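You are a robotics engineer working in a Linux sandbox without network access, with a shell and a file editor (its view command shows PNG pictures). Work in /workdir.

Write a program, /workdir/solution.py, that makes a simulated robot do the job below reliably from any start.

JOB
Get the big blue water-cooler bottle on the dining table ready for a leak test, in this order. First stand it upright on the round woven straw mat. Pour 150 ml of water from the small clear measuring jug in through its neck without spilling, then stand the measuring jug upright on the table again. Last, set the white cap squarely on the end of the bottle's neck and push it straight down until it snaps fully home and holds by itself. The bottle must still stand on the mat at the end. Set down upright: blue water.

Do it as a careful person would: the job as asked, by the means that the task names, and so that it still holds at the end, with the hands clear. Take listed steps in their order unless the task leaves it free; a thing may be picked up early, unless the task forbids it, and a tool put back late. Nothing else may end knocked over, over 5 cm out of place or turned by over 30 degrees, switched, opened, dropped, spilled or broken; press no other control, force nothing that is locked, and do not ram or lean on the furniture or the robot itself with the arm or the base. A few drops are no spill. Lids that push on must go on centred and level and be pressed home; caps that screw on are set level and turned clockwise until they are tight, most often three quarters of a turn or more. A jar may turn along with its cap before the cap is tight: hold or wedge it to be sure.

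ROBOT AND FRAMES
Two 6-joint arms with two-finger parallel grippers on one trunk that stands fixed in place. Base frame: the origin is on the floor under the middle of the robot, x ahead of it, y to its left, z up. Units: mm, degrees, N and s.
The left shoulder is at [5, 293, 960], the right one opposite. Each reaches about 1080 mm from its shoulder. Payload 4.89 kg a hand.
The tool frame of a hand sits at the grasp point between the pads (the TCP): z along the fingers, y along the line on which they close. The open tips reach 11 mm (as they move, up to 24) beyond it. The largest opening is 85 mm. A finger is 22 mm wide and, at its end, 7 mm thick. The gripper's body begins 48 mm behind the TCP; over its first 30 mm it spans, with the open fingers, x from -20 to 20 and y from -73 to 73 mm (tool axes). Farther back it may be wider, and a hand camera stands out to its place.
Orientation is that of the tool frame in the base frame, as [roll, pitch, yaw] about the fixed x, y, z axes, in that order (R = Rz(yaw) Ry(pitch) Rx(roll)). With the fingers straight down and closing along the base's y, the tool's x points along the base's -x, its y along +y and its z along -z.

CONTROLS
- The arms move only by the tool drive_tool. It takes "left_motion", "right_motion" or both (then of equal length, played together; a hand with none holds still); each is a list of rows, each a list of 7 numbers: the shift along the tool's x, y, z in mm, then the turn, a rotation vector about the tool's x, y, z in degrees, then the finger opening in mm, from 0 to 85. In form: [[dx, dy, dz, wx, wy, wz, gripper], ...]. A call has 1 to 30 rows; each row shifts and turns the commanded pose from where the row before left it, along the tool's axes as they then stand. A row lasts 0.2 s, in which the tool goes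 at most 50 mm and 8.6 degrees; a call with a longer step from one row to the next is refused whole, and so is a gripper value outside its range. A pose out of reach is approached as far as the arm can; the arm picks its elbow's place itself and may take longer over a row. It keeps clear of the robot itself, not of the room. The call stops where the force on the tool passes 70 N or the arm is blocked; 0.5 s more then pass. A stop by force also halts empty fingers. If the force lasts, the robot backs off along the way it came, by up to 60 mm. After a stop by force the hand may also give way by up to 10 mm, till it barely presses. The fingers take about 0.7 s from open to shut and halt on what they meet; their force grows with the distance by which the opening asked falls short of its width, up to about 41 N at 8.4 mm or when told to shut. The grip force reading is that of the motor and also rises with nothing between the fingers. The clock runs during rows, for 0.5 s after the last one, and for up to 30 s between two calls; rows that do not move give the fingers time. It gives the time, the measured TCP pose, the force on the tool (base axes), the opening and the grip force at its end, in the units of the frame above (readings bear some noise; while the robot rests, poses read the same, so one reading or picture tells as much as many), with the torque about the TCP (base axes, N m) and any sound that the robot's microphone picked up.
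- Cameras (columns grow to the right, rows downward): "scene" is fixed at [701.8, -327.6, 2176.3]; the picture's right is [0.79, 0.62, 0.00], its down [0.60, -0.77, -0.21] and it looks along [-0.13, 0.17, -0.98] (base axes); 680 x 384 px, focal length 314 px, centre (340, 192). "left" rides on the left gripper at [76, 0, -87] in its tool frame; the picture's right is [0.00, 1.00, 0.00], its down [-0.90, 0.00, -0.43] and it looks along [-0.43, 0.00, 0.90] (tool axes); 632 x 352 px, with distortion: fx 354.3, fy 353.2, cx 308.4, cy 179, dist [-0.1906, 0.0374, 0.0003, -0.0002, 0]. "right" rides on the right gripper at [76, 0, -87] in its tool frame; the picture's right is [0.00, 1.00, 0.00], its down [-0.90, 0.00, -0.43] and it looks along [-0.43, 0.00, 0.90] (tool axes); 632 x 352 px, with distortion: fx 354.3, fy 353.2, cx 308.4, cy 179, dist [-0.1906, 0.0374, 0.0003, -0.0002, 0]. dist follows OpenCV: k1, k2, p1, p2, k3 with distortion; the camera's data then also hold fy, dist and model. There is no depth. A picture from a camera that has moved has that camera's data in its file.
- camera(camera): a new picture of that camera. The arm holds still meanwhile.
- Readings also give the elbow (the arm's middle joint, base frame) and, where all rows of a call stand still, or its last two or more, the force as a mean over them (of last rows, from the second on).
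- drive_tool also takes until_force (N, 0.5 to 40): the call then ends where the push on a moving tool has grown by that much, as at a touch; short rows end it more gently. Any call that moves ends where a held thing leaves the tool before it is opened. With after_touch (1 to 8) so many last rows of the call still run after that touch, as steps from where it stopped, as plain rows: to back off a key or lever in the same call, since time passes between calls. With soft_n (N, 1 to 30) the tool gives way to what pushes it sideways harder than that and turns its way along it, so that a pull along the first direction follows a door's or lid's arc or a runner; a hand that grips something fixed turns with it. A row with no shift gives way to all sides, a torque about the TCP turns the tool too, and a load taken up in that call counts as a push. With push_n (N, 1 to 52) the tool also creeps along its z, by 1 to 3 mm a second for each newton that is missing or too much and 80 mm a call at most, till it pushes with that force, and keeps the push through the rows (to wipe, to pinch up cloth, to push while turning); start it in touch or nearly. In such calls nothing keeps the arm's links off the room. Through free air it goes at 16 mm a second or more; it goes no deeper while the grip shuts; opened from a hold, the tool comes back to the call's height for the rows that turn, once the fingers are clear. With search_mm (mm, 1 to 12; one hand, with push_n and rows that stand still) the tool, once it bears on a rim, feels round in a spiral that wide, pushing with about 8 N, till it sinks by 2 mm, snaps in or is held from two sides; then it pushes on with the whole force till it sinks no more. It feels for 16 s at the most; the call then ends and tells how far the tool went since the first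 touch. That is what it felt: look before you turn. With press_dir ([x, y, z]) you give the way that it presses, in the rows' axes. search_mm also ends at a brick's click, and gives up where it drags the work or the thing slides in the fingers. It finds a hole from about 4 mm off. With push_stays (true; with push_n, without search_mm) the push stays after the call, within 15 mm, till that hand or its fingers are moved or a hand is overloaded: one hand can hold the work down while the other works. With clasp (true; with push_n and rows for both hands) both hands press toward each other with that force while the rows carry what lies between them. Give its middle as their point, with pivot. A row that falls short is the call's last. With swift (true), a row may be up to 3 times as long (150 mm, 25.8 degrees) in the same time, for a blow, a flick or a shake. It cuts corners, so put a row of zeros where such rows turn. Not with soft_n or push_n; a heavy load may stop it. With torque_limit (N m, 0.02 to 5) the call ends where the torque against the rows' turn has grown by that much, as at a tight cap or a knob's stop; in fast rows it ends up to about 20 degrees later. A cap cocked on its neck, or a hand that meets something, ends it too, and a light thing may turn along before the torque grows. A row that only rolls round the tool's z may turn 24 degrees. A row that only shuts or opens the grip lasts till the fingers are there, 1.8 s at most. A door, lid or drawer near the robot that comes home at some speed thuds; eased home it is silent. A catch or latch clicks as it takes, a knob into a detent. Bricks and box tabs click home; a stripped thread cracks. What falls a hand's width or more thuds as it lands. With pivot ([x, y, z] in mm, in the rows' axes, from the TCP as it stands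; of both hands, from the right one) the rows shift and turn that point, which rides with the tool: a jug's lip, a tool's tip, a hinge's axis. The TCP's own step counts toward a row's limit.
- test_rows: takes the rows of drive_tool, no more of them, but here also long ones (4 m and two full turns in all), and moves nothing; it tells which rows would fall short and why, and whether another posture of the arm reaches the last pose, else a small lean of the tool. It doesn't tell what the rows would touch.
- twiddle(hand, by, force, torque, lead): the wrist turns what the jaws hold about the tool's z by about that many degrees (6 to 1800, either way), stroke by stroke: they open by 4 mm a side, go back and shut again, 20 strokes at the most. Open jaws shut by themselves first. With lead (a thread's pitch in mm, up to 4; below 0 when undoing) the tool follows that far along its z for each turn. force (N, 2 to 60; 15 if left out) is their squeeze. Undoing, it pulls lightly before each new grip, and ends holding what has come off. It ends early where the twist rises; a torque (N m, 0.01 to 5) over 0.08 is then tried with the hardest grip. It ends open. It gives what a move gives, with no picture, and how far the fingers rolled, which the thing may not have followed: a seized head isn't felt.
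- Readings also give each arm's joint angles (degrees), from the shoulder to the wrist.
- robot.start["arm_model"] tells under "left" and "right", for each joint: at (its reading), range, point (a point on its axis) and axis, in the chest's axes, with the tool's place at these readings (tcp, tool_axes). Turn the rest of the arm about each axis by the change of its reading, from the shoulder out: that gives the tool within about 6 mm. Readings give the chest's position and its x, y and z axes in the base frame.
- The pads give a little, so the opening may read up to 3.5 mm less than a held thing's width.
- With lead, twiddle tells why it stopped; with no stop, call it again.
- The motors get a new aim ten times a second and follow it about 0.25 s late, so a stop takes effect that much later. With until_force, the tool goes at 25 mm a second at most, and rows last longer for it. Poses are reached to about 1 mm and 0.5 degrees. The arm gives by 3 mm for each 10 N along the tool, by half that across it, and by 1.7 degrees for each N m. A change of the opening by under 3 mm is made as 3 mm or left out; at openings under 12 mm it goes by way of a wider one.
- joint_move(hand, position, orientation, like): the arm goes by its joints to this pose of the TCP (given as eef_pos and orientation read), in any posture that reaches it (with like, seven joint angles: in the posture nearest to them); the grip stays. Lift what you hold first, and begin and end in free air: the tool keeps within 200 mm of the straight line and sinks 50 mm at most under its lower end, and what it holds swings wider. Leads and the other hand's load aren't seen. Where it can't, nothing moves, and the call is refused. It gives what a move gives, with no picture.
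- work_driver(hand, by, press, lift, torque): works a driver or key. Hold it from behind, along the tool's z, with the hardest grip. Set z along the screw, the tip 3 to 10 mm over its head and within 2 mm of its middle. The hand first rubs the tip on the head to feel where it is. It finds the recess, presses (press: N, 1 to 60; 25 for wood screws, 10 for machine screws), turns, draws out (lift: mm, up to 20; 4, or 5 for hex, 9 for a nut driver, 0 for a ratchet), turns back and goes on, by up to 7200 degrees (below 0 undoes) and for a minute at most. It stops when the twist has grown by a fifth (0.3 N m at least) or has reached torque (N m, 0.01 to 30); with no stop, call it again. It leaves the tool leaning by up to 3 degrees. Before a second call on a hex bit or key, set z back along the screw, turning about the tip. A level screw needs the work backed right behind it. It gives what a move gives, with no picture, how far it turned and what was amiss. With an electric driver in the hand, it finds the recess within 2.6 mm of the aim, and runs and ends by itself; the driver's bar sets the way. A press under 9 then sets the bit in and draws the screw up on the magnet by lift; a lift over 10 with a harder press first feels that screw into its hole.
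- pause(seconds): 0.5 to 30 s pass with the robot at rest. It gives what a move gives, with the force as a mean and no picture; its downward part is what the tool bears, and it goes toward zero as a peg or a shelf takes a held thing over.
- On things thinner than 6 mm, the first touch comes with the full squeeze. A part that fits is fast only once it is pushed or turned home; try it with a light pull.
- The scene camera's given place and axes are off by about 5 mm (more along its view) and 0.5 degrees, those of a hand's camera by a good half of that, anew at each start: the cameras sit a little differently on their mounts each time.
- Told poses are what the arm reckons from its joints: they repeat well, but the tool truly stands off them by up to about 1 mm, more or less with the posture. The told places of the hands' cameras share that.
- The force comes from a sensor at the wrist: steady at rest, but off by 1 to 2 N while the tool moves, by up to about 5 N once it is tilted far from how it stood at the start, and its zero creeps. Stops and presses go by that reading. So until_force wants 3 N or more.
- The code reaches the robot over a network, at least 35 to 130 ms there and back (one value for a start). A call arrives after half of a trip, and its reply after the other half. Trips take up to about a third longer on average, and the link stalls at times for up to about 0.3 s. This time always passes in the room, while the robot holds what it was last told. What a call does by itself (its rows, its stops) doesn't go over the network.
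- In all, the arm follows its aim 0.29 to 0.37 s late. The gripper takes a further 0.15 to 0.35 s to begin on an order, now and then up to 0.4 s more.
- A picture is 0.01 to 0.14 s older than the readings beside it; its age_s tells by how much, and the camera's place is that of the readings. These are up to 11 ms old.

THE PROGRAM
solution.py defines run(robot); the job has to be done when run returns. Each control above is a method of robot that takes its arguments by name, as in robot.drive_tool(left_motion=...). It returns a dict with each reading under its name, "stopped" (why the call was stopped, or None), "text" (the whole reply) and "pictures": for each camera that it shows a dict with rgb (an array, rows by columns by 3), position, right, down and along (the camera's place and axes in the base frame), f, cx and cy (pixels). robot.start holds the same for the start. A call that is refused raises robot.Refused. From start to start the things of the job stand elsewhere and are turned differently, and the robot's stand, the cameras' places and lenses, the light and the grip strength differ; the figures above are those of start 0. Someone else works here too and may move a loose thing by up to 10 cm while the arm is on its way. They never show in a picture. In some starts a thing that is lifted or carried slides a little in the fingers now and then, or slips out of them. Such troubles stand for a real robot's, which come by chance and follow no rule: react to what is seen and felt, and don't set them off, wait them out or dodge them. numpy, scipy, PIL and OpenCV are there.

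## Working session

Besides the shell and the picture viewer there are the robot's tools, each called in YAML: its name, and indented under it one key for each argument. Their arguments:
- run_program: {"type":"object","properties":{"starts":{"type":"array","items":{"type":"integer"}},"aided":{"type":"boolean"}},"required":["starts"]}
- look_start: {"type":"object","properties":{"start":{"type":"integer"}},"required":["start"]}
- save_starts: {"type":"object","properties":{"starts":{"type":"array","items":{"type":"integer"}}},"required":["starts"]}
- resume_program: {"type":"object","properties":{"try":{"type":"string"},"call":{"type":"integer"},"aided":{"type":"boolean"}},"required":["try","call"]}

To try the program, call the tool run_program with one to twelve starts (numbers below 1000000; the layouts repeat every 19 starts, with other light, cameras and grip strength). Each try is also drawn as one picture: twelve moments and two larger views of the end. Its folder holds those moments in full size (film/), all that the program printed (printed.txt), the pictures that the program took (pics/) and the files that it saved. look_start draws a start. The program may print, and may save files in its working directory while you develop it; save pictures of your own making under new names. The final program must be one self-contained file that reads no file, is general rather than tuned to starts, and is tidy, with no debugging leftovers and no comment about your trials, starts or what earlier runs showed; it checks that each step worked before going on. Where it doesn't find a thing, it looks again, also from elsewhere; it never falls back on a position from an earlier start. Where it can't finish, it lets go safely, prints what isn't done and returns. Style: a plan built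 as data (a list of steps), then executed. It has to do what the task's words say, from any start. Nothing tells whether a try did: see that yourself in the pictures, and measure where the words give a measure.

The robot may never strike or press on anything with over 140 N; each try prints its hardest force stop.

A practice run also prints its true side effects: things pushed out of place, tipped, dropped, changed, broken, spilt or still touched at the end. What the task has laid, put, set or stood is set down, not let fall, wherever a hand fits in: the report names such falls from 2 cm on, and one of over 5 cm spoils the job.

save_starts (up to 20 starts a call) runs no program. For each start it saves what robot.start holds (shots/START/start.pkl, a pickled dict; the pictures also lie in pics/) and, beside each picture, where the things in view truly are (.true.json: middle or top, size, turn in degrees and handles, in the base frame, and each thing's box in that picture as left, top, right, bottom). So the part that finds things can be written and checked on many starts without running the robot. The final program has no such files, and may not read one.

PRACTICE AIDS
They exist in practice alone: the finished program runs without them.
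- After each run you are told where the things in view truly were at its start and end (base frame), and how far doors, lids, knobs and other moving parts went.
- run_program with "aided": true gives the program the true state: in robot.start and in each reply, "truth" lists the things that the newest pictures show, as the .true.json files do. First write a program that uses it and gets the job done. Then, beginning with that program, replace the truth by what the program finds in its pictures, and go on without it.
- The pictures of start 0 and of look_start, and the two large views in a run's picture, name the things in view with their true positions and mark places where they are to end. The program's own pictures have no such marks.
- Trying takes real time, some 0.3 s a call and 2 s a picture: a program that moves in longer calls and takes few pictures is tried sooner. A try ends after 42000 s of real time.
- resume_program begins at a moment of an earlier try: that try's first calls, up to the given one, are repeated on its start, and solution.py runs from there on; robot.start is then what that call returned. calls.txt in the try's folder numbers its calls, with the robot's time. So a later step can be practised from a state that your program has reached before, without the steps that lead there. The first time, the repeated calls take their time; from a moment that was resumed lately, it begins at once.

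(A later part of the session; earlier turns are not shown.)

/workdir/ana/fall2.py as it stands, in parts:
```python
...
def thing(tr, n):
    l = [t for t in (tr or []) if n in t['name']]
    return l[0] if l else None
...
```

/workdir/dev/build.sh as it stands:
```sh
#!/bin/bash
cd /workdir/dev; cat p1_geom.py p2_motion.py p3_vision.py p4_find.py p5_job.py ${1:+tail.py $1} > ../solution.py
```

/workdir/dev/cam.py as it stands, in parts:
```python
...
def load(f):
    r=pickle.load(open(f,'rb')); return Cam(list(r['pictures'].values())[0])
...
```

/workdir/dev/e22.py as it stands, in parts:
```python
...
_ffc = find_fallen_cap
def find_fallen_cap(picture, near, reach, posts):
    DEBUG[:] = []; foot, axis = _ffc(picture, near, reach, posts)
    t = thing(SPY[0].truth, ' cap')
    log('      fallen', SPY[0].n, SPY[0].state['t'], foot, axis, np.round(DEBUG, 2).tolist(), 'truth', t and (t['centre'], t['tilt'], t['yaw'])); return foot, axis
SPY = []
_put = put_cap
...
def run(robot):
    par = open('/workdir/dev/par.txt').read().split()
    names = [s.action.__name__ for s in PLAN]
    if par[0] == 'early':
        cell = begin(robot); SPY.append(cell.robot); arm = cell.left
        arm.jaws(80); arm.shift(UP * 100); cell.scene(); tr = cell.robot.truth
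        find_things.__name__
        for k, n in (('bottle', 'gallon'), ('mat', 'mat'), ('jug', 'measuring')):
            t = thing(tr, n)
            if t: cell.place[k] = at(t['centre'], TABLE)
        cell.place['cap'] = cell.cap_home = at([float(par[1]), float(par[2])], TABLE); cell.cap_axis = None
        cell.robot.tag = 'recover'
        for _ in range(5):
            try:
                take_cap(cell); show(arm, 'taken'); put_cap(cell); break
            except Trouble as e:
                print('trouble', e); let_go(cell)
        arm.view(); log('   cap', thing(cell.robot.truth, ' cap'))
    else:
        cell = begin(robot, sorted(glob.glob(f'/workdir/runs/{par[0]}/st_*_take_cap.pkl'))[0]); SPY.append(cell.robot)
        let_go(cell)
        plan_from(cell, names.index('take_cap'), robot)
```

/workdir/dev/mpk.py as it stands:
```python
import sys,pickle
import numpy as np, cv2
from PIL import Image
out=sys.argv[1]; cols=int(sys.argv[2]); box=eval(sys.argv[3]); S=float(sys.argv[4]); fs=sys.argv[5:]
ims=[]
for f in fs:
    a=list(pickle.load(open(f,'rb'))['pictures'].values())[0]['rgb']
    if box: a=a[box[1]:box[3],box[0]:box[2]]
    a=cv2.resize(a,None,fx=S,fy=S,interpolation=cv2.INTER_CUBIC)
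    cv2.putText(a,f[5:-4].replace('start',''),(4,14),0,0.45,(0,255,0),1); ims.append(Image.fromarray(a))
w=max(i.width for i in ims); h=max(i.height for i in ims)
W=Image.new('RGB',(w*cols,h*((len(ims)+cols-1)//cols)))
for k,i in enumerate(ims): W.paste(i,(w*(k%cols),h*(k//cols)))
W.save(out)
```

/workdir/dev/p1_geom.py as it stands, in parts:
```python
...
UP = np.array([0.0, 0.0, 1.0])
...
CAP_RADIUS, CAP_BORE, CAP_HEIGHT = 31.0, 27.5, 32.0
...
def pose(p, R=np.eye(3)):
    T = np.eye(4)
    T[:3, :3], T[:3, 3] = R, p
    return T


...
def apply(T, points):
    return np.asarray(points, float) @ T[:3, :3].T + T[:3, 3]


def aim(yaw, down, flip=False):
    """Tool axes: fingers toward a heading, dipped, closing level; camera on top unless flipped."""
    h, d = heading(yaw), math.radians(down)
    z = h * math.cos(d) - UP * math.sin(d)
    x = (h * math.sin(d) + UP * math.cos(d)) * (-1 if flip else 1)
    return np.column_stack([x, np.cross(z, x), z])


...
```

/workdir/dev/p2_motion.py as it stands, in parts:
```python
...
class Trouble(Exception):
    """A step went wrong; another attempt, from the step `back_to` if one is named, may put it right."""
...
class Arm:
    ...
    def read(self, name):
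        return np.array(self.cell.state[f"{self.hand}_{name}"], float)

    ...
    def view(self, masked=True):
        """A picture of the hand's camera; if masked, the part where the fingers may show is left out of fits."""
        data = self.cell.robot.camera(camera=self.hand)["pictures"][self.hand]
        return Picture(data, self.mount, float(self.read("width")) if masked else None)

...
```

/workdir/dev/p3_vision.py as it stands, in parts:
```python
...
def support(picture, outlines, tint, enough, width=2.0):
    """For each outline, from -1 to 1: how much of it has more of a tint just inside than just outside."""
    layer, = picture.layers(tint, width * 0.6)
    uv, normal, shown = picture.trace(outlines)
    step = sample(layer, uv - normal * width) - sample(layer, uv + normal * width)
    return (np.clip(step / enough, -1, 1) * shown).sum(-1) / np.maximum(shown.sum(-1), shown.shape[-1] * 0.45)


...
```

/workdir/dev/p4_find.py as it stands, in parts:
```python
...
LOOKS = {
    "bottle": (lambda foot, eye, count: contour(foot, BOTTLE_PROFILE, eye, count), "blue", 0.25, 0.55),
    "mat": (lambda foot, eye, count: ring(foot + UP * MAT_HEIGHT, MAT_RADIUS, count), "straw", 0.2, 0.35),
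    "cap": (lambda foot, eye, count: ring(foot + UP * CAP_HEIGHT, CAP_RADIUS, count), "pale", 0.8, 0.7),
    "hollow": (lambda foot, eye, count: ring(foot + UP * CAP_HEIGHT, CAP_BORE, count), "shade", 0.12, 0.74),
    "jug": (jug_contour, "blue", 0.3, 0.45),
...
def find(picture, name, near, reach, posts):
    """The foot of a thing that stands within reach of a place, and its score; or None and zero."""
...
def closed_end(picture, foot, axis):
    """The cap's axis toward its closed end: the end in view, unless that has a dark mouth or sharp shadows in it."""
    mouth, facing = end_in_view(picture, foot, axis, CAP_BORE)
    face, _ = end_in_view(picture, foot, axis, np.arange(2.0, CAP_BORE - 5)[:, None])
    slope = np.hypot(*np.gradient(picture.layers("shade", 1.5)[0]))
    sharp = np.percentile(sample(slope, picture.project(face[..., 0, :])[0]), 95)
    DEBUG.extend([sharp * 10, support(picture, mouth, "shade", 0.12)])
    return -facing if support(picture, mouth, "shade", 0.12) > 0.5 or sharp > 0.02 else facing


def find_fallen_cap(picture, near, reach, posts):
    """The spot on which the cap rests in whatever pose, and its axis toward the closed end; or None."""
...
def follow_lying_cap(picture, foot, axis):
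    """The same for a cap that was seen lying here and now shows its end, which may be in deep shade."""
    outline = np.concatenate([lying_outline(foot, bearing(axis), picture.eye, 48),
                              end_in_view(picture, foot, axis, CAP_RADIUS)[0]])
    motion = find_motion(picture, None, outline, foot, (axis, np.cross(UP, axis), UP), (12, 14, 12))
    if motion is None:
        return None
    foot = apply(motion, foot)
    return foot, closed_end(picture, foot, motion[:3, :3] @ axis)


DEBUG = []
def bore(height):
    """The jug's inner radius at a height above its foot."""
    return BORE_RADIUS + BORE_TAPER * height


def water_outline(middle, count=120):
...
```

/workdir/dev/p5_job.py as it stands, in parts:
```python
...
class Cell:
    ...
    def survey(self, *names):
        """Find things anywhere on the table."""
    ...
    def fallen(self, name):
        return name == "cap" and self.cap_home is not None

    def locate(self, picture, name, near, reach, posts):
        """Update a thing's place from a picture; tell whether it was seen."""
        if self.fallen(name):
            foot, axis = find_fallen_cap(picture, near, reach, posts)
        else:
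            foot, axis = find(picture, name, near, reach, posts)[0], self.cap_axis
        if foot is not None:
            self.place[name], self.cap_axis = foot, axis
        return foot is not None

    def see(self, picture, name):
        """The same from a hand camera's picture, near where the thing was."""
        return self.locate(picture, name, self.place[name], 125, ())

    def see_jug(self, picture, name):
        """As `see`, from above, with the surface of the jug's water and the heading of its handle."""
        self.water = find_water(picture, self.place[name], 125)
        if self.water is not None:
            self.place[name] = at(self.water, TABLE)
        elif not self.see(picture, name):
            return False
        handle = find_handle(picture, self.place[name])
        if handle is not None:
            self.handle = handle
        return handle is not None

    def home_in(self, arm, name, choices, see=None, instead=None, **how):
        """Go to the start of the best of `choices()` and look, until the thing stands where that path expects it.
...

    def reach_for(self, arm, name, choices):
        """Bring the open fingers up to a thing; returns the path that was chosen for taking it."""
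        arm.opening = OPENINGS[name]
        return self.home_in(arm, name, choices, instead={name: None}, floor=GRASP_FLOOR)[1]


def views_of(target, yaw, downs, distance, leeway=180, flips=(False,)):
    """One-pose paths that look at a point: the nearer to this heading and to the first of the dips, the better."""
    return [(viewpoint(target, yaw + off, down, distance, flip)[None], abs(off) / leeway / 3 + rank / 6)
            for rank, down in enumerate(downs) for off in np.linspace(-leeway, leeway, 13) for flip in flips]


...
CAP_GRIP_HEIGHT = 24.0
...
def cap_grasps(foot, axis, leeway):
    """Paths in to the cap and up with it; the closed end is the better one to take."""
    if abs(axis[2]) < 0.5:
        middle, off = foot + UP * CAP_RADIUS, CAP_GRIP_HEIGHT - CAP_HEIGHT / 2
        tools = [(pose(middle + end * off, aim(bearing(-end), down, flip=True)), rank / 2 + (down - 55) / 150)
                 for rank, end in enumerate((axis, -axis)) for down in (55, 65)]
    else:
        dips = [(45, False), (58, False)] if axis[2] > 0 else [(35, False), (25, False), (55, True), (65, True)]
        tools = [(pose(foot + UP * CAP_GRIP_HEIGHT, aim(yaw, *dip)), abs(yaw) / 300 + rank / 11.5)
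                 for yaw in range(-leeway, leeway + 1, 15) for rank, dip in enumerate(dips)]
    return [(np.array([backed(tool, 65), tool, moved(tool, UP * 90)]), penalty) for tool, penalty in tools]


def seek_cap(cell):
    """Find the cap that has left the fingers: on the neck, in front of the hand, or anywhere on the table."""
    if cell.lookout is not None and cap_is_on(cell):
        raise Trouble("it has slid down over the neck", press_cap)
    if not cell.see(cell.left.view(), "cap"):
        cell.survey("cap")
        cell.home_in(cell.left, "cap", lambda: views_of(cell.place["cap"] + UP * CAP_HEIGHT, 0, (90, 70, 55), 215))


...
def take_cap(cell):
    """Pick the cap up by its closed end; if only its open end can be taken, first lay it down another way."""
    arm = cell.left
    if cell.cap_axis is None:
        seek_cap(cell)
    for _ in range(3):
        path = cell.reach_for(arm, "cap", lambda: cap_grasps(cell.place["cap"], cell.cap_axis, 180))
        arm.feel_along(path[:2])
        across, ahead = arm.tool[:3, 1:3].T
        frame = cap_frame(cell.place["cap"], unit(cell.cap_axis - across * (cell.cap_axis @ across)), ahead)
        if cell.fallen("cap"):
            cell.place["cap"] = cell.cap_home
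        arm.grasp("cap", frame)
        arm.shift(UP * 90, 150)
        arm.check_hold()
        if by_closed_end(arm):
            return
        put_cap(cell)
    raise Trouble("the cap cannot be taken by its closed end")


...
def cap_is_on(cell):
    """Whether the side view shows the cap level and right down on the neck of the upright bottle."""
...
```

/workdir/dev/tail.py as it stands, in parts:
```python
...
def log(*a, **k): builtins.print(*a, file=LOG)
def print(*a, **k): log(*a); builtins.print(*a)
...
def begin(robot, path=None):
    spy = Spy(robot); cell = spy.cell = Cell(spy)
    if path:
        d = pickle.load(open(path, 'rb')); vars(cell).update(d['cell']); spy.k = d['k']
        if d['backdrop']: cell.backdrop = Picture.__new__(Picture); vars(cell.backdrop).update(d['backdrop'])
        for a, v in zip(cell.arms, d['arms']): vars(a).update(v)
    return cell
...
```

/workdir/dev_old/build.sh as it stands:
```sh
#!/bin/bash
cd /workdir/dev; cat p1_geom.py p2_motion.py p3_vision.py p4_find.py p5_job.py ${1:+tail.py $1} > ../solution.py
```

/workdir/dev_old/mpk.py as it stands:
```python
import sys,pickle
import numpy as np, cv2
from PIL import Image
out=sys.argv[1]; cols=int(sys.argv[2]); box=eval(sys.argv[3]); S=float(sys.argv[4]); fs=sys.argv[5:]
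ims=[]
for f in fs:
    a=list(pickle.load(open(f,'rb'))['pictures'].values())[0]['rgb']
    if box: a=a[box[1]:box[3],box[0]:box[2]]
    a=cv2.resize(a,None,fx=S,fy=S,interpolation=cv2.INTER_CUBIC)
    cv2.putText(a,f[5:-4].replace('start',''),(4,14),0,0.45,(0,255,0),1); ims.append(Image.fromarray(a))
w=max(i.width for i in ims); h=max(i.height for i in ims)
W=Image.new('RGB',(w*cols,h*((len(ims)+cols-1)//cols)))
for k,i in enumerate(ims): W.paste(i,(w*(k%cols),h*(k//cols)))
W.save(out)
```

```bash
cd /workdir/dev; python3 - <<'EOF'
def sub(f, a, b):
    s = open(f).read()
    assert s.count(a) == 1, (f, a, s.count(a))
    open(f, 'w').write(s.replace(a, b))
f = 'p4_find.py'
sub(f, '''    DEBUG.extend([sharp * 10, support(picture, mouth, "shade", 0.12)])
    return -facing if support(picture, mouth, "shade", 0.12) > 0.5 or sharp > 0.02 else facing
''', '''    return -facing if sharp > 0.03 or support(picture, mouth, *LOOKS["hollow"][1:3]) > 0.5 else facing
''')
sub(f, '''(12, 14, 12))
    if motion is None:
        return None
    foot = apply(motion, foot)
    return foot, closed_end(picture, foot, motion[:3, :3] @ axis)


DEBUG = []
''', '''(12, 14, 3))
    return None if motion is None else (apply(motion, foot), closed_end(picture, apply(motion, foot), axis))


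''')
s = open(f).read(); open(f, 'w').write(s.replace('\n\n\n\ndef bore', '\n\n\ndef bore'))
f = 'p5_job.py'
s = open(f).read()
a = s.index('    def locate('); b = s.index('    def see_jug(')
new = '''    def locate(self, picture, name, near, reach, posts):
        """Update a thing's place from a picture; tell whether it was seen."""
        if self.fallen(name):
            return self.note_cap(find_fallen_cap(picture, near, reach, posts))
        foot, _ = find(picture, name, near, reach, posts)
        if foot is not None:
            self.place[name] = foot
        return foot is not None

    def note_cap(self, found):
        if found:
            self.place["cap"], self.cap_axis = found
        return bool(found)

    def see(self, picture, name):
        """As `locate`, with a hand camera, near where the thing was."""
        return self.locate(picture, name, self.place[name], 125, ())

    def see_cap(self, picture, name):
        """As `see`, from where the fingers go in to take the cap."""
        lying = abs(self.cap_axis[2]) < 0.5
        return lying and self.note_cap(follow_lying_cap(picture, self.place[name], self.cap_axis)) or self.see(picture, name)

'''
open(f, 'w').write(s[:a] + new + s[b:])
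sub(f, '''    def reach_for(self, arm, name, choices):''', '''    def reach_for(self, arm, name, choices, see=None):''')
sub(f, '''self.home_in(arm, name, choices, instead={name: None}, floor''', '''self.home_in(arm, name, choices, see, instead={name: None}, floor''')
sub(f, '''cell.cap_axis, 180))''', '''cell.cap_axis, 180), cell.see_cap)''')
sub(f, '''    """Find the cap that has left the fingers: on the neck, in front of the hand, or anywhere on the table."""
    if cell.lookout is not None and cap_is_on(cell):
        raise Trouble("it has slid down over the neck", press_cap)
    if not cell.see(cell.left.view(), "cap"):
        cell.survey("cap")
        cell.home_in(cell.left, "cap", lambda: views_of(cell.place["cap"] + UP * CAP_HEIGHT, 0, (90, 70, 55), 215))
''', '''    """Find the cap that has left the fingers (on the neck, below the hand or anywhere), and see how it lies."""
    if cell.cap_axis is None and cell.lookout is not None and cap_is_on(cell):
        raise Trouble("it has slid down over the neck", press_cap)
    if cell.cap_axis is None and not cell.see(cell.left.view(), "cap"):
        cell.survey("cap")
    cell.home_in(cell.left, "cap", lambda: views_of(cell.place["cap"] + UP * CAP_HEIGHT, 0, (90, 70, 55), 215))
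''')
sub(f, '''    if cell.cap_axis is None:
        seek_cap(cell)''', '''    if cell.fallen("cap"):
        seek_cap(cell)''')
f = 'e22.py'
sub(f, '''    DEBUG[:] = []; foot, axis = _ffc(picture, near, reach, posts)
    t = thing(SPY[0].truth, ' cap')
    log('      fallen', SPY[0].n, SPY[0].state['t'], foot, axis, np.round(DEBUG, 2).tolist(), 'truth', t and (t['centre'], t['tilt'], t['yaw'])); return foot, axis
''', '''    return told('fallen', _ffc(picture, near, reach, posts))
_flc = follow_lying_cap
def follow_lying_cap(*a): return told('follow', _flc(*a))
def told(tag, r):
    t = thing(SPY[0].truth, ' cap')
    log('     ', tag, SPY[0].n, SPY[0].state['t'], *(r or [None]), 'truth', t and (t['centre'], t['tilt'], t['yaw'])); return r
''')
sub(f, "for _ in range(5):\n            try:", "for _ in range(3):\n            try:")
EOF
./build.sh e22.py; grep -n "def bore" -B5 p4_find.py
```

```text
116-                              end_in_view(picture, foot, axis, CAP_RADIUS)[0]])
117-    motion = find_motion(picture, None, outline, foot, (axis, np.cross(UP, axis), UP), (12, 14, 3))
118-    return None if motion is None else (apply(motion, foot), closed_end(picture, apply(motion, foot), axis))
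119-
120-
121:def bore(height):
```

resume_program:
  try: "039_start138"
  call: 15
  aided: true

```text
start 138: the program ran to its end; ended at 83 s after 23 calls; force stops 0; side effects: none; picture: runs/049_start138/film.png
truly, at the start (base frame, mm): five-gallon water jug middle [657.0, -197.0, 994.0], turned -18.0 degrees; woven place mat middle [559.0, 181.0, 757.0], turned -142.0 degrees; measuring jug middle [735.0, 410.0, 818.0], turned -5.0 degrees; dining table top [650.0, 50.0, 755.0], turned 90.0 degrees
truly, at the end (base frame, mm): five-gallon water jug middle [657.0, -197.0, 994.0], turned -18.0 degrees; woven place mat middle [559.0, 181.0, 757.0], turned -142.0 degrees; measuring jug middle [735.0, 410.0, 818.0], turned -5.0 degrees; dining table top [650.0, 50.0, 755.0], turned 90.0 degrees; water jug cap middle [849.0, 196.0, 771.0], turned 128.0 degrees; white napkin middle [1048.0, 350.0, 756.0], its own corners [[1191.0, 181.0, 757.0], [1216.0, 483.0, 756.0], [913.0, 513.0, 758.0], [893.0, 214.0, 755.0]], 100% lying open
```

resume_program:
  try: "039_start126"
  call: 24
  aided: true

```text
start 126: the program ran to its end; ended at 104 s after 30 calls; force stops 0; side effects: none; picture: runs/050_start126/film.png
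truly, at the start (base frame, mm): five-gallon water jug middle [721.0, -367.0, 994.0], turned 85.0 degrees; woven place mat middle [551.0, 124.0, 757.0], turned 102.0 degrees; measuring jug middle [756.0, 503.0, 818.0], turned 133.0 degrees; dining table top [650.0, 50.0, 755.0], turned 90.0 degrees
truly, at the end (base frame, mm): five-gallon water jug middle [721.0, -367.0, 994.0], turned 85.0 degrees; woven place mat middle [551.0, 124.0, 757.0], turned 102.0 degrees; measuring jug middle [756.0, 503.0, 818.0], turned 133.0 degrees; dining table top [650.0, 50.0, 755.0], turned 90.0 degrees; water jug cap middle [850.0, 196.0, 771.0], turned 80.0 degrees; white napkin middle [1048.0, 350.0, 756.0], its own corners [[1191.0, 181.0, 757.0], [1216.0, 483.0, 756.0], [913.0, 513.0, 758.0], [893.0, 214.0, 755.0]], 100% lying open
```

resume_program:
  try: "039_start29"
  call: 36
  aided: true

```text
start 29: the program ran to its end; ended at 137 s after 32 calls; force stops 0; side effects: white napkin was pushed out of place; picture: runs/051_start29/film.png
truly, at the start (base frame, mm): five-gallon water jug middle [668.0, -297.0, 994.0], turned 64.0 degrees; woven place mat middle [541.0, 53.0, 757.0], turned -106.0 degrees; measuring jug middle [812.0, 549.0, 818.0], turned -22.0 degrees; dining table top [650.0, 50.0, 755.0], turned 90.0 degrees
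truly, at the end (base frame, mm): five-gallon water jug middle [668.0, -297.0, 994.0], turned 64.0 degrees; woven place mat middle [541.0, 53.0, 757.0], turned -106.0 degrees; measuring jug middle [812.0, 549.0, 818.0], turned -22.0 degrees; dining table top [650.0, 50.0, 755.0], turned 90.0 degrees; water jug cap middle [850.0, 198.0, 771.0], turned 149.0 degrees; white napkin middle [1048.0, 291.0, 757.0], its own corners [[1196.0, 130.0, 757.0], [1209.0, 424.0, 756.0], [909.0, 440.0, 758.0], [895.0, 152.0, 756.0]], 97% lying open
```

```bash
cd /workdir; for d in runs/049* runs/05[01]*; do echo $d; cut -c1-170 $d/log.txt | head -30; done
```

```text
runs/049_start138
      fallen 2 27.4 None truth ([757.0, 26.0, 786.0], 90, -71.0)
      fallen 3 37.7 [744.6   7.9 755. ] [0.9 0.3 0. ] truth None
      fallen 4 43.7 [755.2  25.4 755. ] [0.9 0.3 0. ] truth ([757.0, 26.0, 786.0], 90, -71.0)
      motion (12, 14, 3) (array([-0.6, -1.5,  0. ]), array([0. , 0. , 0.4])) cpu 0.12
      follow 5 55.2 [754.6  23.9 755. ] [0.9 0.3 0. ] truth ([757.0, 26.0, 786.0], 90, -71.0)
    taken t 64.8 [763.   26.6 875.6] [-179.7   25.1   19.7] F [ 1.2 -0.1 -0.9] M [ 2. 23. -4.] w 55.9 7.0
      put 83.0 [849. 197. 755.] [-0.  0.  1.]
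   cap {'name': 'water jug cap', 'centre': [849.0, 196.0, 771.0], 'size': [62.0, 62.0, 32.0], 'yaw': 128.0, 'tilt': 0, 'foot_top_z': [755.0, 787.0]}
runs/050_start126
      fallen 2 42.5 [735.2 250.7 755. ] [-0. -0. -1.] truth ([732.0, 260.0, 771.0], 180, -154.0)
      fallen 3 46.6 [729.4 259.  755. ] [-0. -0. -1.] truth ([732.0, 260.0, 771.0], 180, -154.0)
      fallen 4 50.3 [729.5 258.5 755. ] [-0. -0. -1.] truth ([732.0, 260.0, 771.0], 180, -154.0)
       69.6 ["stopped in row 11 (left hand): the force on the tool changed by as much as was asked; the commanded pose now lies on the row's line, as far along as the too
      put 73.3 [849. 197. 755.] [-0.3 -1.  -0. ]
      motion (12, 14, 3) (array([6.9, 3.7, 0. ]), array([ 0. ,  0. , -1.2])) cpu 0.13
      follow 5 82.0 [855.9 200.7 755. ] [-0.3 -1.  -0. ] truth ([856.0, 196.0, 786.0], 90, 165.0)
    taken t 91.1 [854.2 192.6 876.6] [-179.7   35.1 -104.9] F [ 0.9  0.4 -0.4] M [-4. 10.  3.] w 55.4 6.4
      put 104.0 [849. 197. 755.] [0. 0. 1.]
   cap {'name': 'water jug cap', 'centre': [850.0, 196.0, 771.0], 'size': [62.0, 62.0, 32.0], 'yaw': 80.0, 'tilt': 0, 'foot_top_z': [755.0, 787.0]}
runs/051_start29
      fallen 2 63.3 None truth None
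      fallen 3 73.9 [1026.2  379.6  755. ] [-0. -0. -1.] truth None
      fallen 4 79.7 [1034.2  379.7  755. ] [-0. -0. -1.] truth ([1035.0, 382.0, 772.0], 180, -116.0)
      fallen 5 86.6 [1035.7  386.2  755. ] [-0. -0. -1.] truth ([1035.0, 382.0, 772.0], 180, -116.0)
       107.2 ["stopped in row 11 (left hand): the force on the tool changed by as much as was asked; the commanded pose now lies on the row's line, as far along as the to
      put 110.9 [849. 197. 755.] [0.3 1.  0. ]
      motion (12, 14, 3) (array([-1.7,  0.4,  0. ]), array([0. , 0. , 4.1])) cpu 0.15
      follow 6 115.4 [847.3 197.4 755. ] [0.3 1.  0. ] truth ([846.0, 196.0, 786.0], 90, 164.0)
    taken t 124.8 [849.5 205.1 876.8] [179.7  34.5  74.6] F [-0.9  0.  -0.2] M [ -4. -12.   5.] w 56.0 6.4
       133.9 ["stopped in row 11 (left hand): the force on the tool changed by as much as was asked; the commanded pose now lies on the row's line, as far along as the to
      put 137.2 [849. 197. 755.] [ 0. -0.  1.]
   cap {'name': 'water jug cap', 'centre': [850.0, 198.0, 771.0], 'size': [62.0, 62.0, 32.0], 'yaw': 149.0, 'tilt': 0, 'foot_top_z': [755.0, 787.0]}
```

```bash
cd /workdir; python3 - <<'EOF'
import pickle,glob
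for d in ('runs/051_start29','runs/048_start29','runs/045_start29'):
  for f in sorted(glob.glob(d+'/v*.pkl'))[:9]:
    x=pickle.load(open(f,'rb'))
    print(f[5:], x['state']['t'], [(t['centre']) for t in x['truth'] or [] if 'napkin' in t['name']])
EOF
cat runs/051_start29/calls.txt | tail -n 32 | tr '\n' ';'
```

```text
051_start29/v01_scene_.pkl 63.3 []
051_start29/v02_left_recover.pkl 63.3 []
051_start29/v03_scene_recover.pkl 73.9 []
051_start29/v04_left_recover.pkl 79.7 [[1048.0, 350.0, 755.0]]
051_start29/v05_left_recover.pkl 86.6 [[1048.0, 350.0, 755.0]]
051_start29/v06_left_recover.pkl 115.4 [[1048.0, 291.0, 757.0]]
051_start29/v07_left_recover.pkl 137.2 [[1048.0, 291.0, 757.0]]
048_start29/v01_scene_.pkl 63.3 []
048_start29/v02_left_recover.pkl 63.3 []
048_start29/v03_scene_recover.pkl 73.8 []
048_start29/v04_left_recover.pkl 79.7 [[1048.0, 350.0, 755.0]]
048_start29/v05_left_recover.pkl 86.3 [[1048.0, 350.0, 755.0]]
048_start29/v06_left_recover.pkl 114.9 [[1048.0, 350.0, 755.0]]
048_start29/v07_left_recover.pkl 124.6 [[1048.0, 350.0, 755.0]]
048_start29/v08_scene_recover.pkl 130.7 []
048_start29/v09_left_recover.pkl 136.4 [[1048.0, 350.0, 755.0]]
045_start29/v01_scene_far.pkl 72.2 []
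045_start29/v02_left_near0_90.pkl 77.2 [[1048.0, 350.0, 755.0]]
045_start29/v03_left_near-90_65.pkl 80.2 [[1048.0, 350.0, 755.0]]
045_start29/v04_left_near0_65.pkl 83.1 [[1048.0, 350.0, 755.0]]
045_start29/v05_left_near90_65.pkl 94.5 [[1048.0, 350.0, 755.0]]
045_start29/v06_left_near20_70.pkl 96.9 [[1048.0, 350.0, 755.0]]
37 60.9 s drive_tool;38 63.3 s drive_tool;39 63.4 s camera;40 63.5 s camera;41 69.2 s drive_tool;42 73.9 s drive_tool;43 73.9 s camera;44 79.7 s drive_tool;45 79.8 s camera;46 86.6 s drive_tool;47 86.7 s camera;48 91.2 s drive_tool;49 93.5 s drive_tool;50 94.5 s pause;51 97.0 s drive_tool;52 102.1 s drive_tool;53 104.2 s drive_tool;54 107.2 s drive_tool;55 108.8 s drive_tool;56 110.9 s drive_tool;57 115.4 s drive_tool;58 115.5 s camera;59 119.1 s drive_tool;60 121.2 s drive_tool;61 122.3 s pause;62 124.8 s drive_tool;63 129.1 s drive_tool;64 131.1 s drive_tool;65 133.9 s drive_tool;66 135.2 s drive_tool;67 137.2 s drive_tool;68 137.3 s camera;
```

View /workdir/runs/051_start29/film.png

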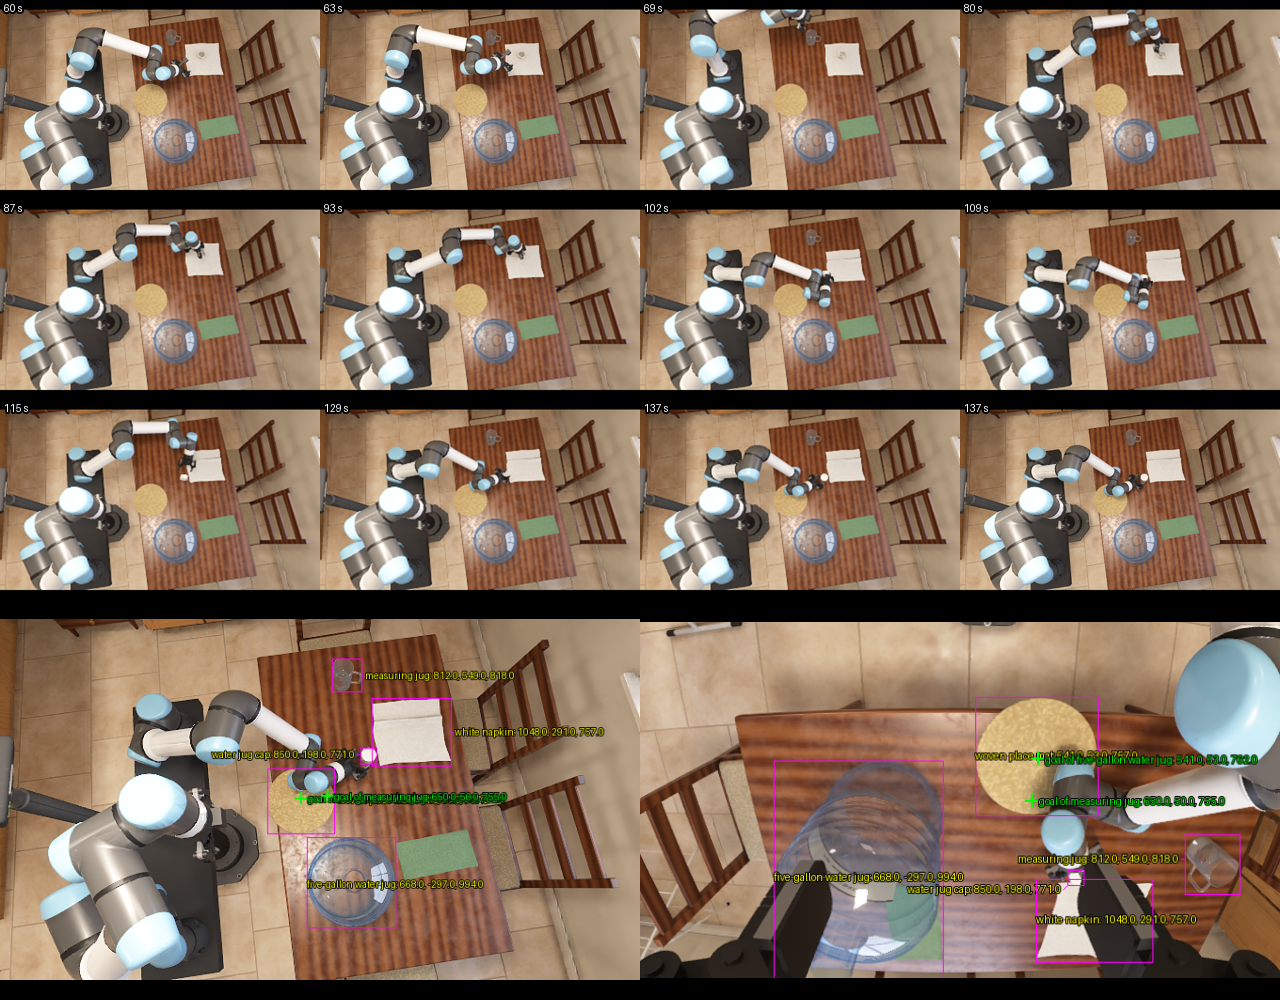

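```bash
cd /workdir/dev; python3 - <<'EOF'
def sub(f, a, b):
    s = open(f).read()
    assert s.count(a) == 1, (f, a, s.count(a))
    open(f, 'w').write(s.replace(a, b))
sub('p5_job.py', '''        dips = [(45, False), (58, False)] if axis[2] > 0 else [(35, False), (25, False), (55, True), (65, True)]
        tools = [(pose(foot + UP * CAP_GRIP_HEIGHT, aim(yaw, *dip)), abs(yaw) / 300 + rank / 11.5)
''', '''        height, dips = CAP_GRIP_HEIGHT, [(45, False), (58, False)]
        if axis[2] < 0:
            height, dips = CAP_GRIP_HEIGHT + 5, [(35, False), (25, False), (55, True), (65, True)]
        tools = [(pose(foot + UP * height, aim(yaw, *dip)), abs(yaw) / 300 + rank / 11.5)
''')
sub('e22.py', "    else:\n        cell = begin(robot, sorted", "    else:\n        par[0] = {209: '037_start136', 167: '037_start135', 160: '028_start116'}.get(round(robot.start['t']), par[0])\n        cell = begin(robot, sorted")
EOF
./build.sh e22.py; echo late > par.txt; grep -E "^(63|64) " ../runs/037_start135/calls.txt ../runs/028_start116/calls.txt
```

```text
../runs/037_start135/calls.txt:63 163.6 s drive_tool
../runs/037_start135/calls.txt:64 166.8 s drive_tool
../runs/028_start116/calls.txt:63 159.8 s drive_tool
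../runs/028_start116/calls.txt:64 161.3 s pause
```

resume_program:
  try: "037_start136"
  call: 77
  aided: true

```text
start 136: the program ran to its end; ended at 659 s after 212 calls; force stops 0; side effects: water jug/cap tipped; picture: runs/052_start136/film.png
truly, at the start (base frame, mm): five-gallon water jug middle [664.0, -179.0, 994.0], turned -104.0 degrees; woven place mat middle [641.0, 235.0, 757.0], turned 76.0 degrees; measuring jug middle [535.0, 507.0, 818.0], turned -118.0 degrees; dining table top [650.0, 50.0, 755.0], turned 90.0 degrees
truly, at the end (base frame, mm): five-gallon water jug middle [642.0, 225.0, 998.0], turned -104.0 degrees; woven place mat middle [641.0, 235.0, 757.0], turned 76.0 degrees; measuring jug middle [537.0, 506.0, 818.0], turned -121.0 degrees; dining table top [650.0, 50.0, 755.0], turned 90.0 degrees; water jug cap middle [829.0, 414.0, 786.0], turned 45.0 degrees; white napkin middle [1048.0, 350.0, 756.0], its own corners [[1191.0, 180.0, 757.0], [1216.0, 482.0, 756.0], [913.0, 512.0, 758.0], [893.0, 214.0, 755.0]], 100% lying open
Could not take the cap: the cap cannot be taken by its closed end.
Could not take the cap: the cap cannot be taken by its closed end.
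Could not take the cap: the cap cannot be taken by its closed end.
Could not take the cap: the cap cannot be taken by its closed end.
Could not take the cap: the cap cannot be taken by its closed end.
Not done
```

resume_program:
  try: "037_start135"
  call: 64
  aided: true

```text
start 135: the program ran to its end; ended at 391 s after 96 calls; force stops 0; side effects: none; picture: runs/053_start135/film.png
truly, at the start (base frame, mm): five-gallon water jug middle [555.0, -233.0, 994.0], turned 92.0 degrees; woven place mat middle [541.0, 72.0, 757.0], turned -36.0 degrees; measuring jug middle [522.0, 363.0, 818.0], turned 49.0 degrees; dining table top [650.0, 100.0, 755.0], turned 90.0 degrees
truly, at the end (base frame, mm): five-gallon water jug middle [535.0, 72.0, 998.0], turned 98.0 degrees; woven place mat middle [541.0, 72.0, 757.0], turned -37.0 degrees; measuring jug middle [526.0, 365.0, 818.0], turned 49.0 degrees; dining table top [650.0, 100.0, 755.0], turned 90.0 degrees; water jug cap middle [535.0, 72.0, 1224.0], turned -90.0 degrees
Could not take the cap: the cap cannot be taken by its closed end.
done
```

resume_program:
  try: "028_start116"
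  call: 63
  aided: true

```text
start 116: the program ran to its end; ended at 614 s after 167 calls; force stops 0; side effects: water jug/cap tipped; picture: runs/054_start116/film.png
truly, at the start (base frame, mm): five-gallon water jug middle [555.0, -233.0, 994.0], turned 92.0 degrees; woven place mat middle [541.0, 72.0, 757.0], turned -36.0 degrees; measuring jug middle [522.0, 363.0, 818.0], turned 49.0 degrees; dining table top [650.0, 100.0, 755.0], turned 90.0 degrees
truly, at the end (base frame, mm): five-gallon water jug middle [540.0, 74.0, 998.0], turned 93.0 degrees; woven place mat middle [541.0, 72.0, 757.0], turned -36.0 degrees; measuring jug middle [522.0, 365.0, 818.0], turned 52.0 degrees; dining table top [650.0, 100.0, 755.0], turned 90.0 degrees; water jug cap middle [853.0, 253.0, 786.0], turned 180.0 degrees; white napkin middle [1048.0, 400.0, 756.0], its own corners [[1191.0, 230.0, 757.0], [1216.0, 532.0, 756.0], [913.0, 562.0, 758.0], [893.0, 264.0, 755.0]], 100% lying open
Could not take the cap: the cap cannot be seen.
Could not take the cap: the cap cannot be seen.
Could not take the cap: the cap cannot be seen.
Could not take the cap: the cap cannot be taken by its closed end.
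Could not take the cap: the cap cannot be taken by its closed end.
Not done
```

```bash
cd /workdir; for d in runs/05[234]*; do echo $d; cut -c1-150 $d/log.txt | head -36; done
```

```text
runs/052_start136
      motion (9, 14, 9) None cpu 0.15
      fallen 2 213.8 [806.7 310.  755. ] [-0. -0. -1.] truth None
      fallen 3 218.7 [804.4 312.4 755. ] [-0. -0. -1.] truth ([802.0, 312.0, 771.0], 180, 93.0)
      fallen 4 228.2 [803.8 311.  755. ] [-0. -0. -1.] truth ([802.0, 312.0, 771.0], 180, 93.0)
       252.0 ["stopped in row 11 (left hand): the force on the tool changed by as much as was asked; the commanded pose now lies on the row's line, as
      put 255.6 [825.8 408.2 755. ] [ 0.3 -1.  -0. ]
      motion (12, 14, 3) (array([ 7.7, -1.2,  0. ]), array([ 0. ,  0. , -0.6])) cpu 0.13
      follow 5 262.0 [833.5 407.  755. ] [ 0.3 -1.  -0. ] truth ([831.0, 409.0, 786.0], 90, 16.0)
       278.6 ["stopped in row 11 (left hand): the force on the tool changed by as much as was asked; the commanded pose now lies on the row's line, as
      put 282.2 [825.8 408.2 755. ] [ 0.7 -0.7 -0. ]
      motion (12, 14, 3) (array([2.7, 1.3, 0. ]), array([0. , 0. , 0.1])) cpu 0.13
      follow 6 284.4 [828.5 409.5 755. ] [ 0.7 -0.7 -0. ] truth ([825.0, 410.0, 786.0], 90, 45.0)
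       300.3 ["stopped in row 11 (left hand): the force on the tool changed by as much as was asked; the commanded pose now lies on the row's line, as
      put 303.7 [825.8 408.2 755. ] [ 0.7 -0.7  0. ]
Could not take the cap: the cap cannot be taken by its closed end.
      fallen 7 312.3 [830.7 417.7 755. ] [-0.7  0.7  0. ] truth ([828.0, 418.0, 786.0], 90, 45.0)
      fallen 8 315.1 [830.7 417.8 755. ] [-0.7  0.7  0. ] truth ([828.0, 418.0, 786.0], 90, 45.0)
      motion (12, 14, 3) (array([ 1.1, -1. ,  0. ]), array([ 0. ,  0. , -0.5])) cpu 0.12
      follow 9 324.5 [831.8 416.8 755. ] [ 0.7 -0.7 -0. ] truth ([828.0, 418.0, 786.0], 90, 45.0)
      motion (12, 14, 3) (array([-0.2,  0.1,  0. ]), array([ 0. ,  0. , -0.4])) cpu 0.13
      follow 10 326.7 [831.6 416.9 755. ] [ 0.7 -0.7 -0. ] truth ([828.0, 418.0, 786.0], 90, 45.0)
       342.3 ["stopped in row 11 (left hand): the force on the tool changed by as much as was asked; the commanded pose now lies on the row's line, as
      put 345.7 [825.8 408.2 755. ] [ 0.7 -0.7 -0. ]
      motion (12, 14, 3) (array([ 0.8, -0.7,  0. ]), array([0. , 0. , 0.1])) cpu 0.14
      follow 11 347.6 [826.6 407.6 755. ] [ 0.7 -0.7 -0. ] truth ([823.0, 409.0, 786.0], 90, 45.0)
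       363.2 ["stopped in row 11 (left hand): the force on the tool changed by as much as was asked; the commanded pose now lies on the row's line, as
      put 366.8 [825.8 408.2 755. ] [ 0.7 -0.7  0. ]
      motion (12, 14, 3) (array([0.7, 0.7, 0. ]), array([0. , 0. , 0.1])) cpu 0.13
      follow 12 368.7 [826.4 408.9 755. ] [ 0.7 -0.7  0. ] truth ([823.0, 410.0, 786.0], 90, 45.0)
       384.7 ["stopped in row 11 (left hand): the force on the tool changed by as much as was asked; the commanded pose now lies on the row's line, as
      put 388.1 [825.8 408.2 755. ] [ 0.7 -0.7  0. ]
Could not take the cap: the cap cannot be taken by its closed end.
      fallen 13 396.7 [825.9 410.5 755. ] [-0.7  0.7  0. ] truth ([824.0, 410.0, 786.0], 90, 45.0)
      fallen 14 399.4 [826.1 410.4 755. ] [-0.7  0.7  0. ] truth ([824.0, 410.0, 786.0], 90, 45.0)
      motion (12, 14, 3) (array([ 1.2, -0.8,  0. ]), array([ 0. ,  0. , -0.4])) cpu 0.12
      follow 15 408.9 [827.2 409.6 755. ] [ 0.7 -0.7 -0. ] truth ([824.0, 410.0, 786.0], 90, 45.0)
runs/053_start135
      motion (9, 14, 9) (array([ 2.3, -1.7, -4.9]), array([0.8, 1.1, 0. ])) cpu 0.16
      fallen 2 171.9 None truth None
      fallen 3 177.0 None truth None
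      fallen 4 183.4 None truth None
      fallen 5 188.9 [700.5 112.8 755. ] [ 0.5 -0.9 -0. ] truth None
      fallen 6 194.7 [696.8 113.  755. ] [-0. -0. -1.] truth ([695.0, 113.0, 773.0], 176, -164.0)
      fallen 7 197.6 [697. 113. 755.] [-0. -0. -1.] truth ([695.0, 113.0, 773.0], 176, -164.0)
      fallen 8 207.4 [692.8 111.1 755. ] [-0. -0. -1.] truth ([695.0, 113.0, 773.0], 176, -164.0)
       234.1 ["stopped in row 11 (left hand): the force on the tool changed by as much as was asked; the commanded pose now lies on the row's line, as
      put 237.7 [851.2 251.  755. ] [-0. -1.  0.]
      motion (12, 14, 3) (array([3.9, 1.9, 0. ]), array([0. , 0. , 0.1])) cpu 0.15
      follow 9 244.1 [855.1 252.9 755. ] [-0. -1.  0.] truth ([853.0, 255.0, 786.0], 90, 0.0)
       260.8 ["stopped in row 11 (left hand): the force on the tool changed by as much as was asked; the commanded pose now lies on the row's line, as
      put 264.3 [851.2 251.  755. ] [-0. -1.  0.]
      motion (12, 14, 3) (array([6.3, 0.2, 0. ]), array([0. , 0. , 0.5])) cpu 0.14
      follow 10 266.3 [857.5 251.2 755. ] [-0. -1.  0.] truth ([856.0, 254.0, 786.0], 90, 180.0)
       283.0 ["stopped in row 11 (left hand): the force on the tool changed by as much as was asked; the commanded pose now lies on the row's line, as
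      put 286.6 [851.2 251.  755. ] [-0. -1. -0.]
Could not take the cap: the cap cannot be taken by its closed end.
      fallen 11 295.3 [847.6 254.8 755. ] [-0.  1.  0.] truth ([846.0, 254.0, 786.0], 90, 0.0)
      fallen 12 298.1 [847.6 254.8 755. ] [ 0. -1. -0.] truth ([846.0, 254.0, 786.0], 90, 0.0)
      fallen 13 301.0 [847.6 254.8 755. ] [ 0. -1. -0.] truth ([846.0, 254.0, 786.0], 90, 0.0)
      motion (12, 14, 3) (array([ 0.1, -3.1,  0. ]), array([0. , 0. , 0.3])) cpu 0.14
      follow 14 310.4 [847.7 251.7 755. ] [ 0. -1. -0.] truth ([846.0, 254.0, 786.0], 90, 0.0)
       326.4 ["stopped in row 7 (left hand): the force on the tool changed by as much as was asked; the commanded pose now lies on the row's line, as 
       327.6 ["stopped in row 3 (left hand): the force on the tool changed by as much as was asked; the commanded pose now lies on the row's line, as 
      put 331.2 [851.2 251.  755. ] [-0. -1.  0.]
      motion (12, 14, 3) None cpu 0.15
      follow 15 333.2 None truth ([854.0, 301.0, 771.0], 0, -75.0)
      fallen 15 333.2 [855.  298.9 755. ] [0. 0. 1.] truth ([854.0, 301.0, 771.0], 0, -75.0)
      fallen 16 342.9 [854.8 301.6 755. ] [0. 0. 1.] truth ([854.0, 301.0, 771.0], 0, -75.0)
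take_cap call 142 t 353.4 wall 383 {'bottle': [1.4, 0.1], 'mat': [2.2, -3.5], 'jug': [1.9, -0.6]}
bring_cap call 143 t 358.0 wall 395 {'bottle': [1.4, 0.1], 'mat': [2.2, -3.5], 'jug': [1.9, -0.6]}
      motion (9, 14, 12) (array([ 1.8, -1.3,  0.5]), array([-0.2, -0.1, -0. ])) cpu 0.11
      motion (5, 10, 0.5) (array([-0.2,  1.8, -0. ]), array([ 0.,  0., -0.])) cpu 0.09
       367.7 ["stopped in row 4 (left hand): the force on the tool changed by as much as was asked; the commanded pose now lies on the row's line, as 
runs/054_start116
      motion (9, 14, 9) (array([ 2.8, -2. , -4.9]), array([0.4, 0.5, 0. ])) cpu 0.13
      fallen 2 164.9 [913.9 284.2 755. ] [0. 1. 0.] truth None
      fallen 3 168.9 None truth None
      fallen 4 172.4 None truth None
      fallen 5 178.1 None truth None
      fallen 6 184.2 None truth None
      fallen 7 189.4 None truth None
      fallen 8 205.6 None truth None
      fallen 9 227.6 None truth None
Could not take the cap: the cap cannot be seen.
      fallen 10 243.3 None truth None
      fallen 11 247.0 None truth None
      fallen 12 252.7 None truth None
      fallen 13 255.5 None truth None
      fallen 14 260.7 None truth None
      fallen 15 276.0 None truth None
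      fallen 16 297.3 None truth None
Could not take the cap: the cap cannot be seen.
      fallen 17 317.0 None truth None
      fallen 18 320.5 None truth None
      fallen 19 330.9 None truth None
      fallen 20 333.6 None truth None
      fallen 21 338.9 None truth None
      fallen 22 355.0 None truth None
      fallen 23 377.1 None truth None
Could not take the cap: the cap cannot be seen.
      fallen 24 392.9 None truth None
      fallen 25 397.3 None truth None
      fallen 26 403.0 None truth None
      fallen 27 405.8 None truth None
      fallen 28 411.0 None truth None
      fallen 29 426.4 None truth None
      fallen 30 447.5 [636.  726.1 755. ] [0.2 1.  0. ] truth None
      fallen 31 453.5 [643.5 737.4 755. ] [-0. -0. -1.] truth None
      fallen 32 456.1 [643.6 737.3 755. ] [-0. -0. -1.] truth None
      fallen 33 461.4 [644.7 737.9 755. ] [-0. -0. -1.] truth None
```

```bash
cd /workdir; ls runs | tail -n 3; python3 dev/mpk.py /tmp/m1.png 3 None 0.9 runs/054_start116/v0[12379]_*.pkl runs/054_start116/v1[46]_* runs/054_start116/v3[01]_*
```

```text
052_start136
053_start135
054_start116
```

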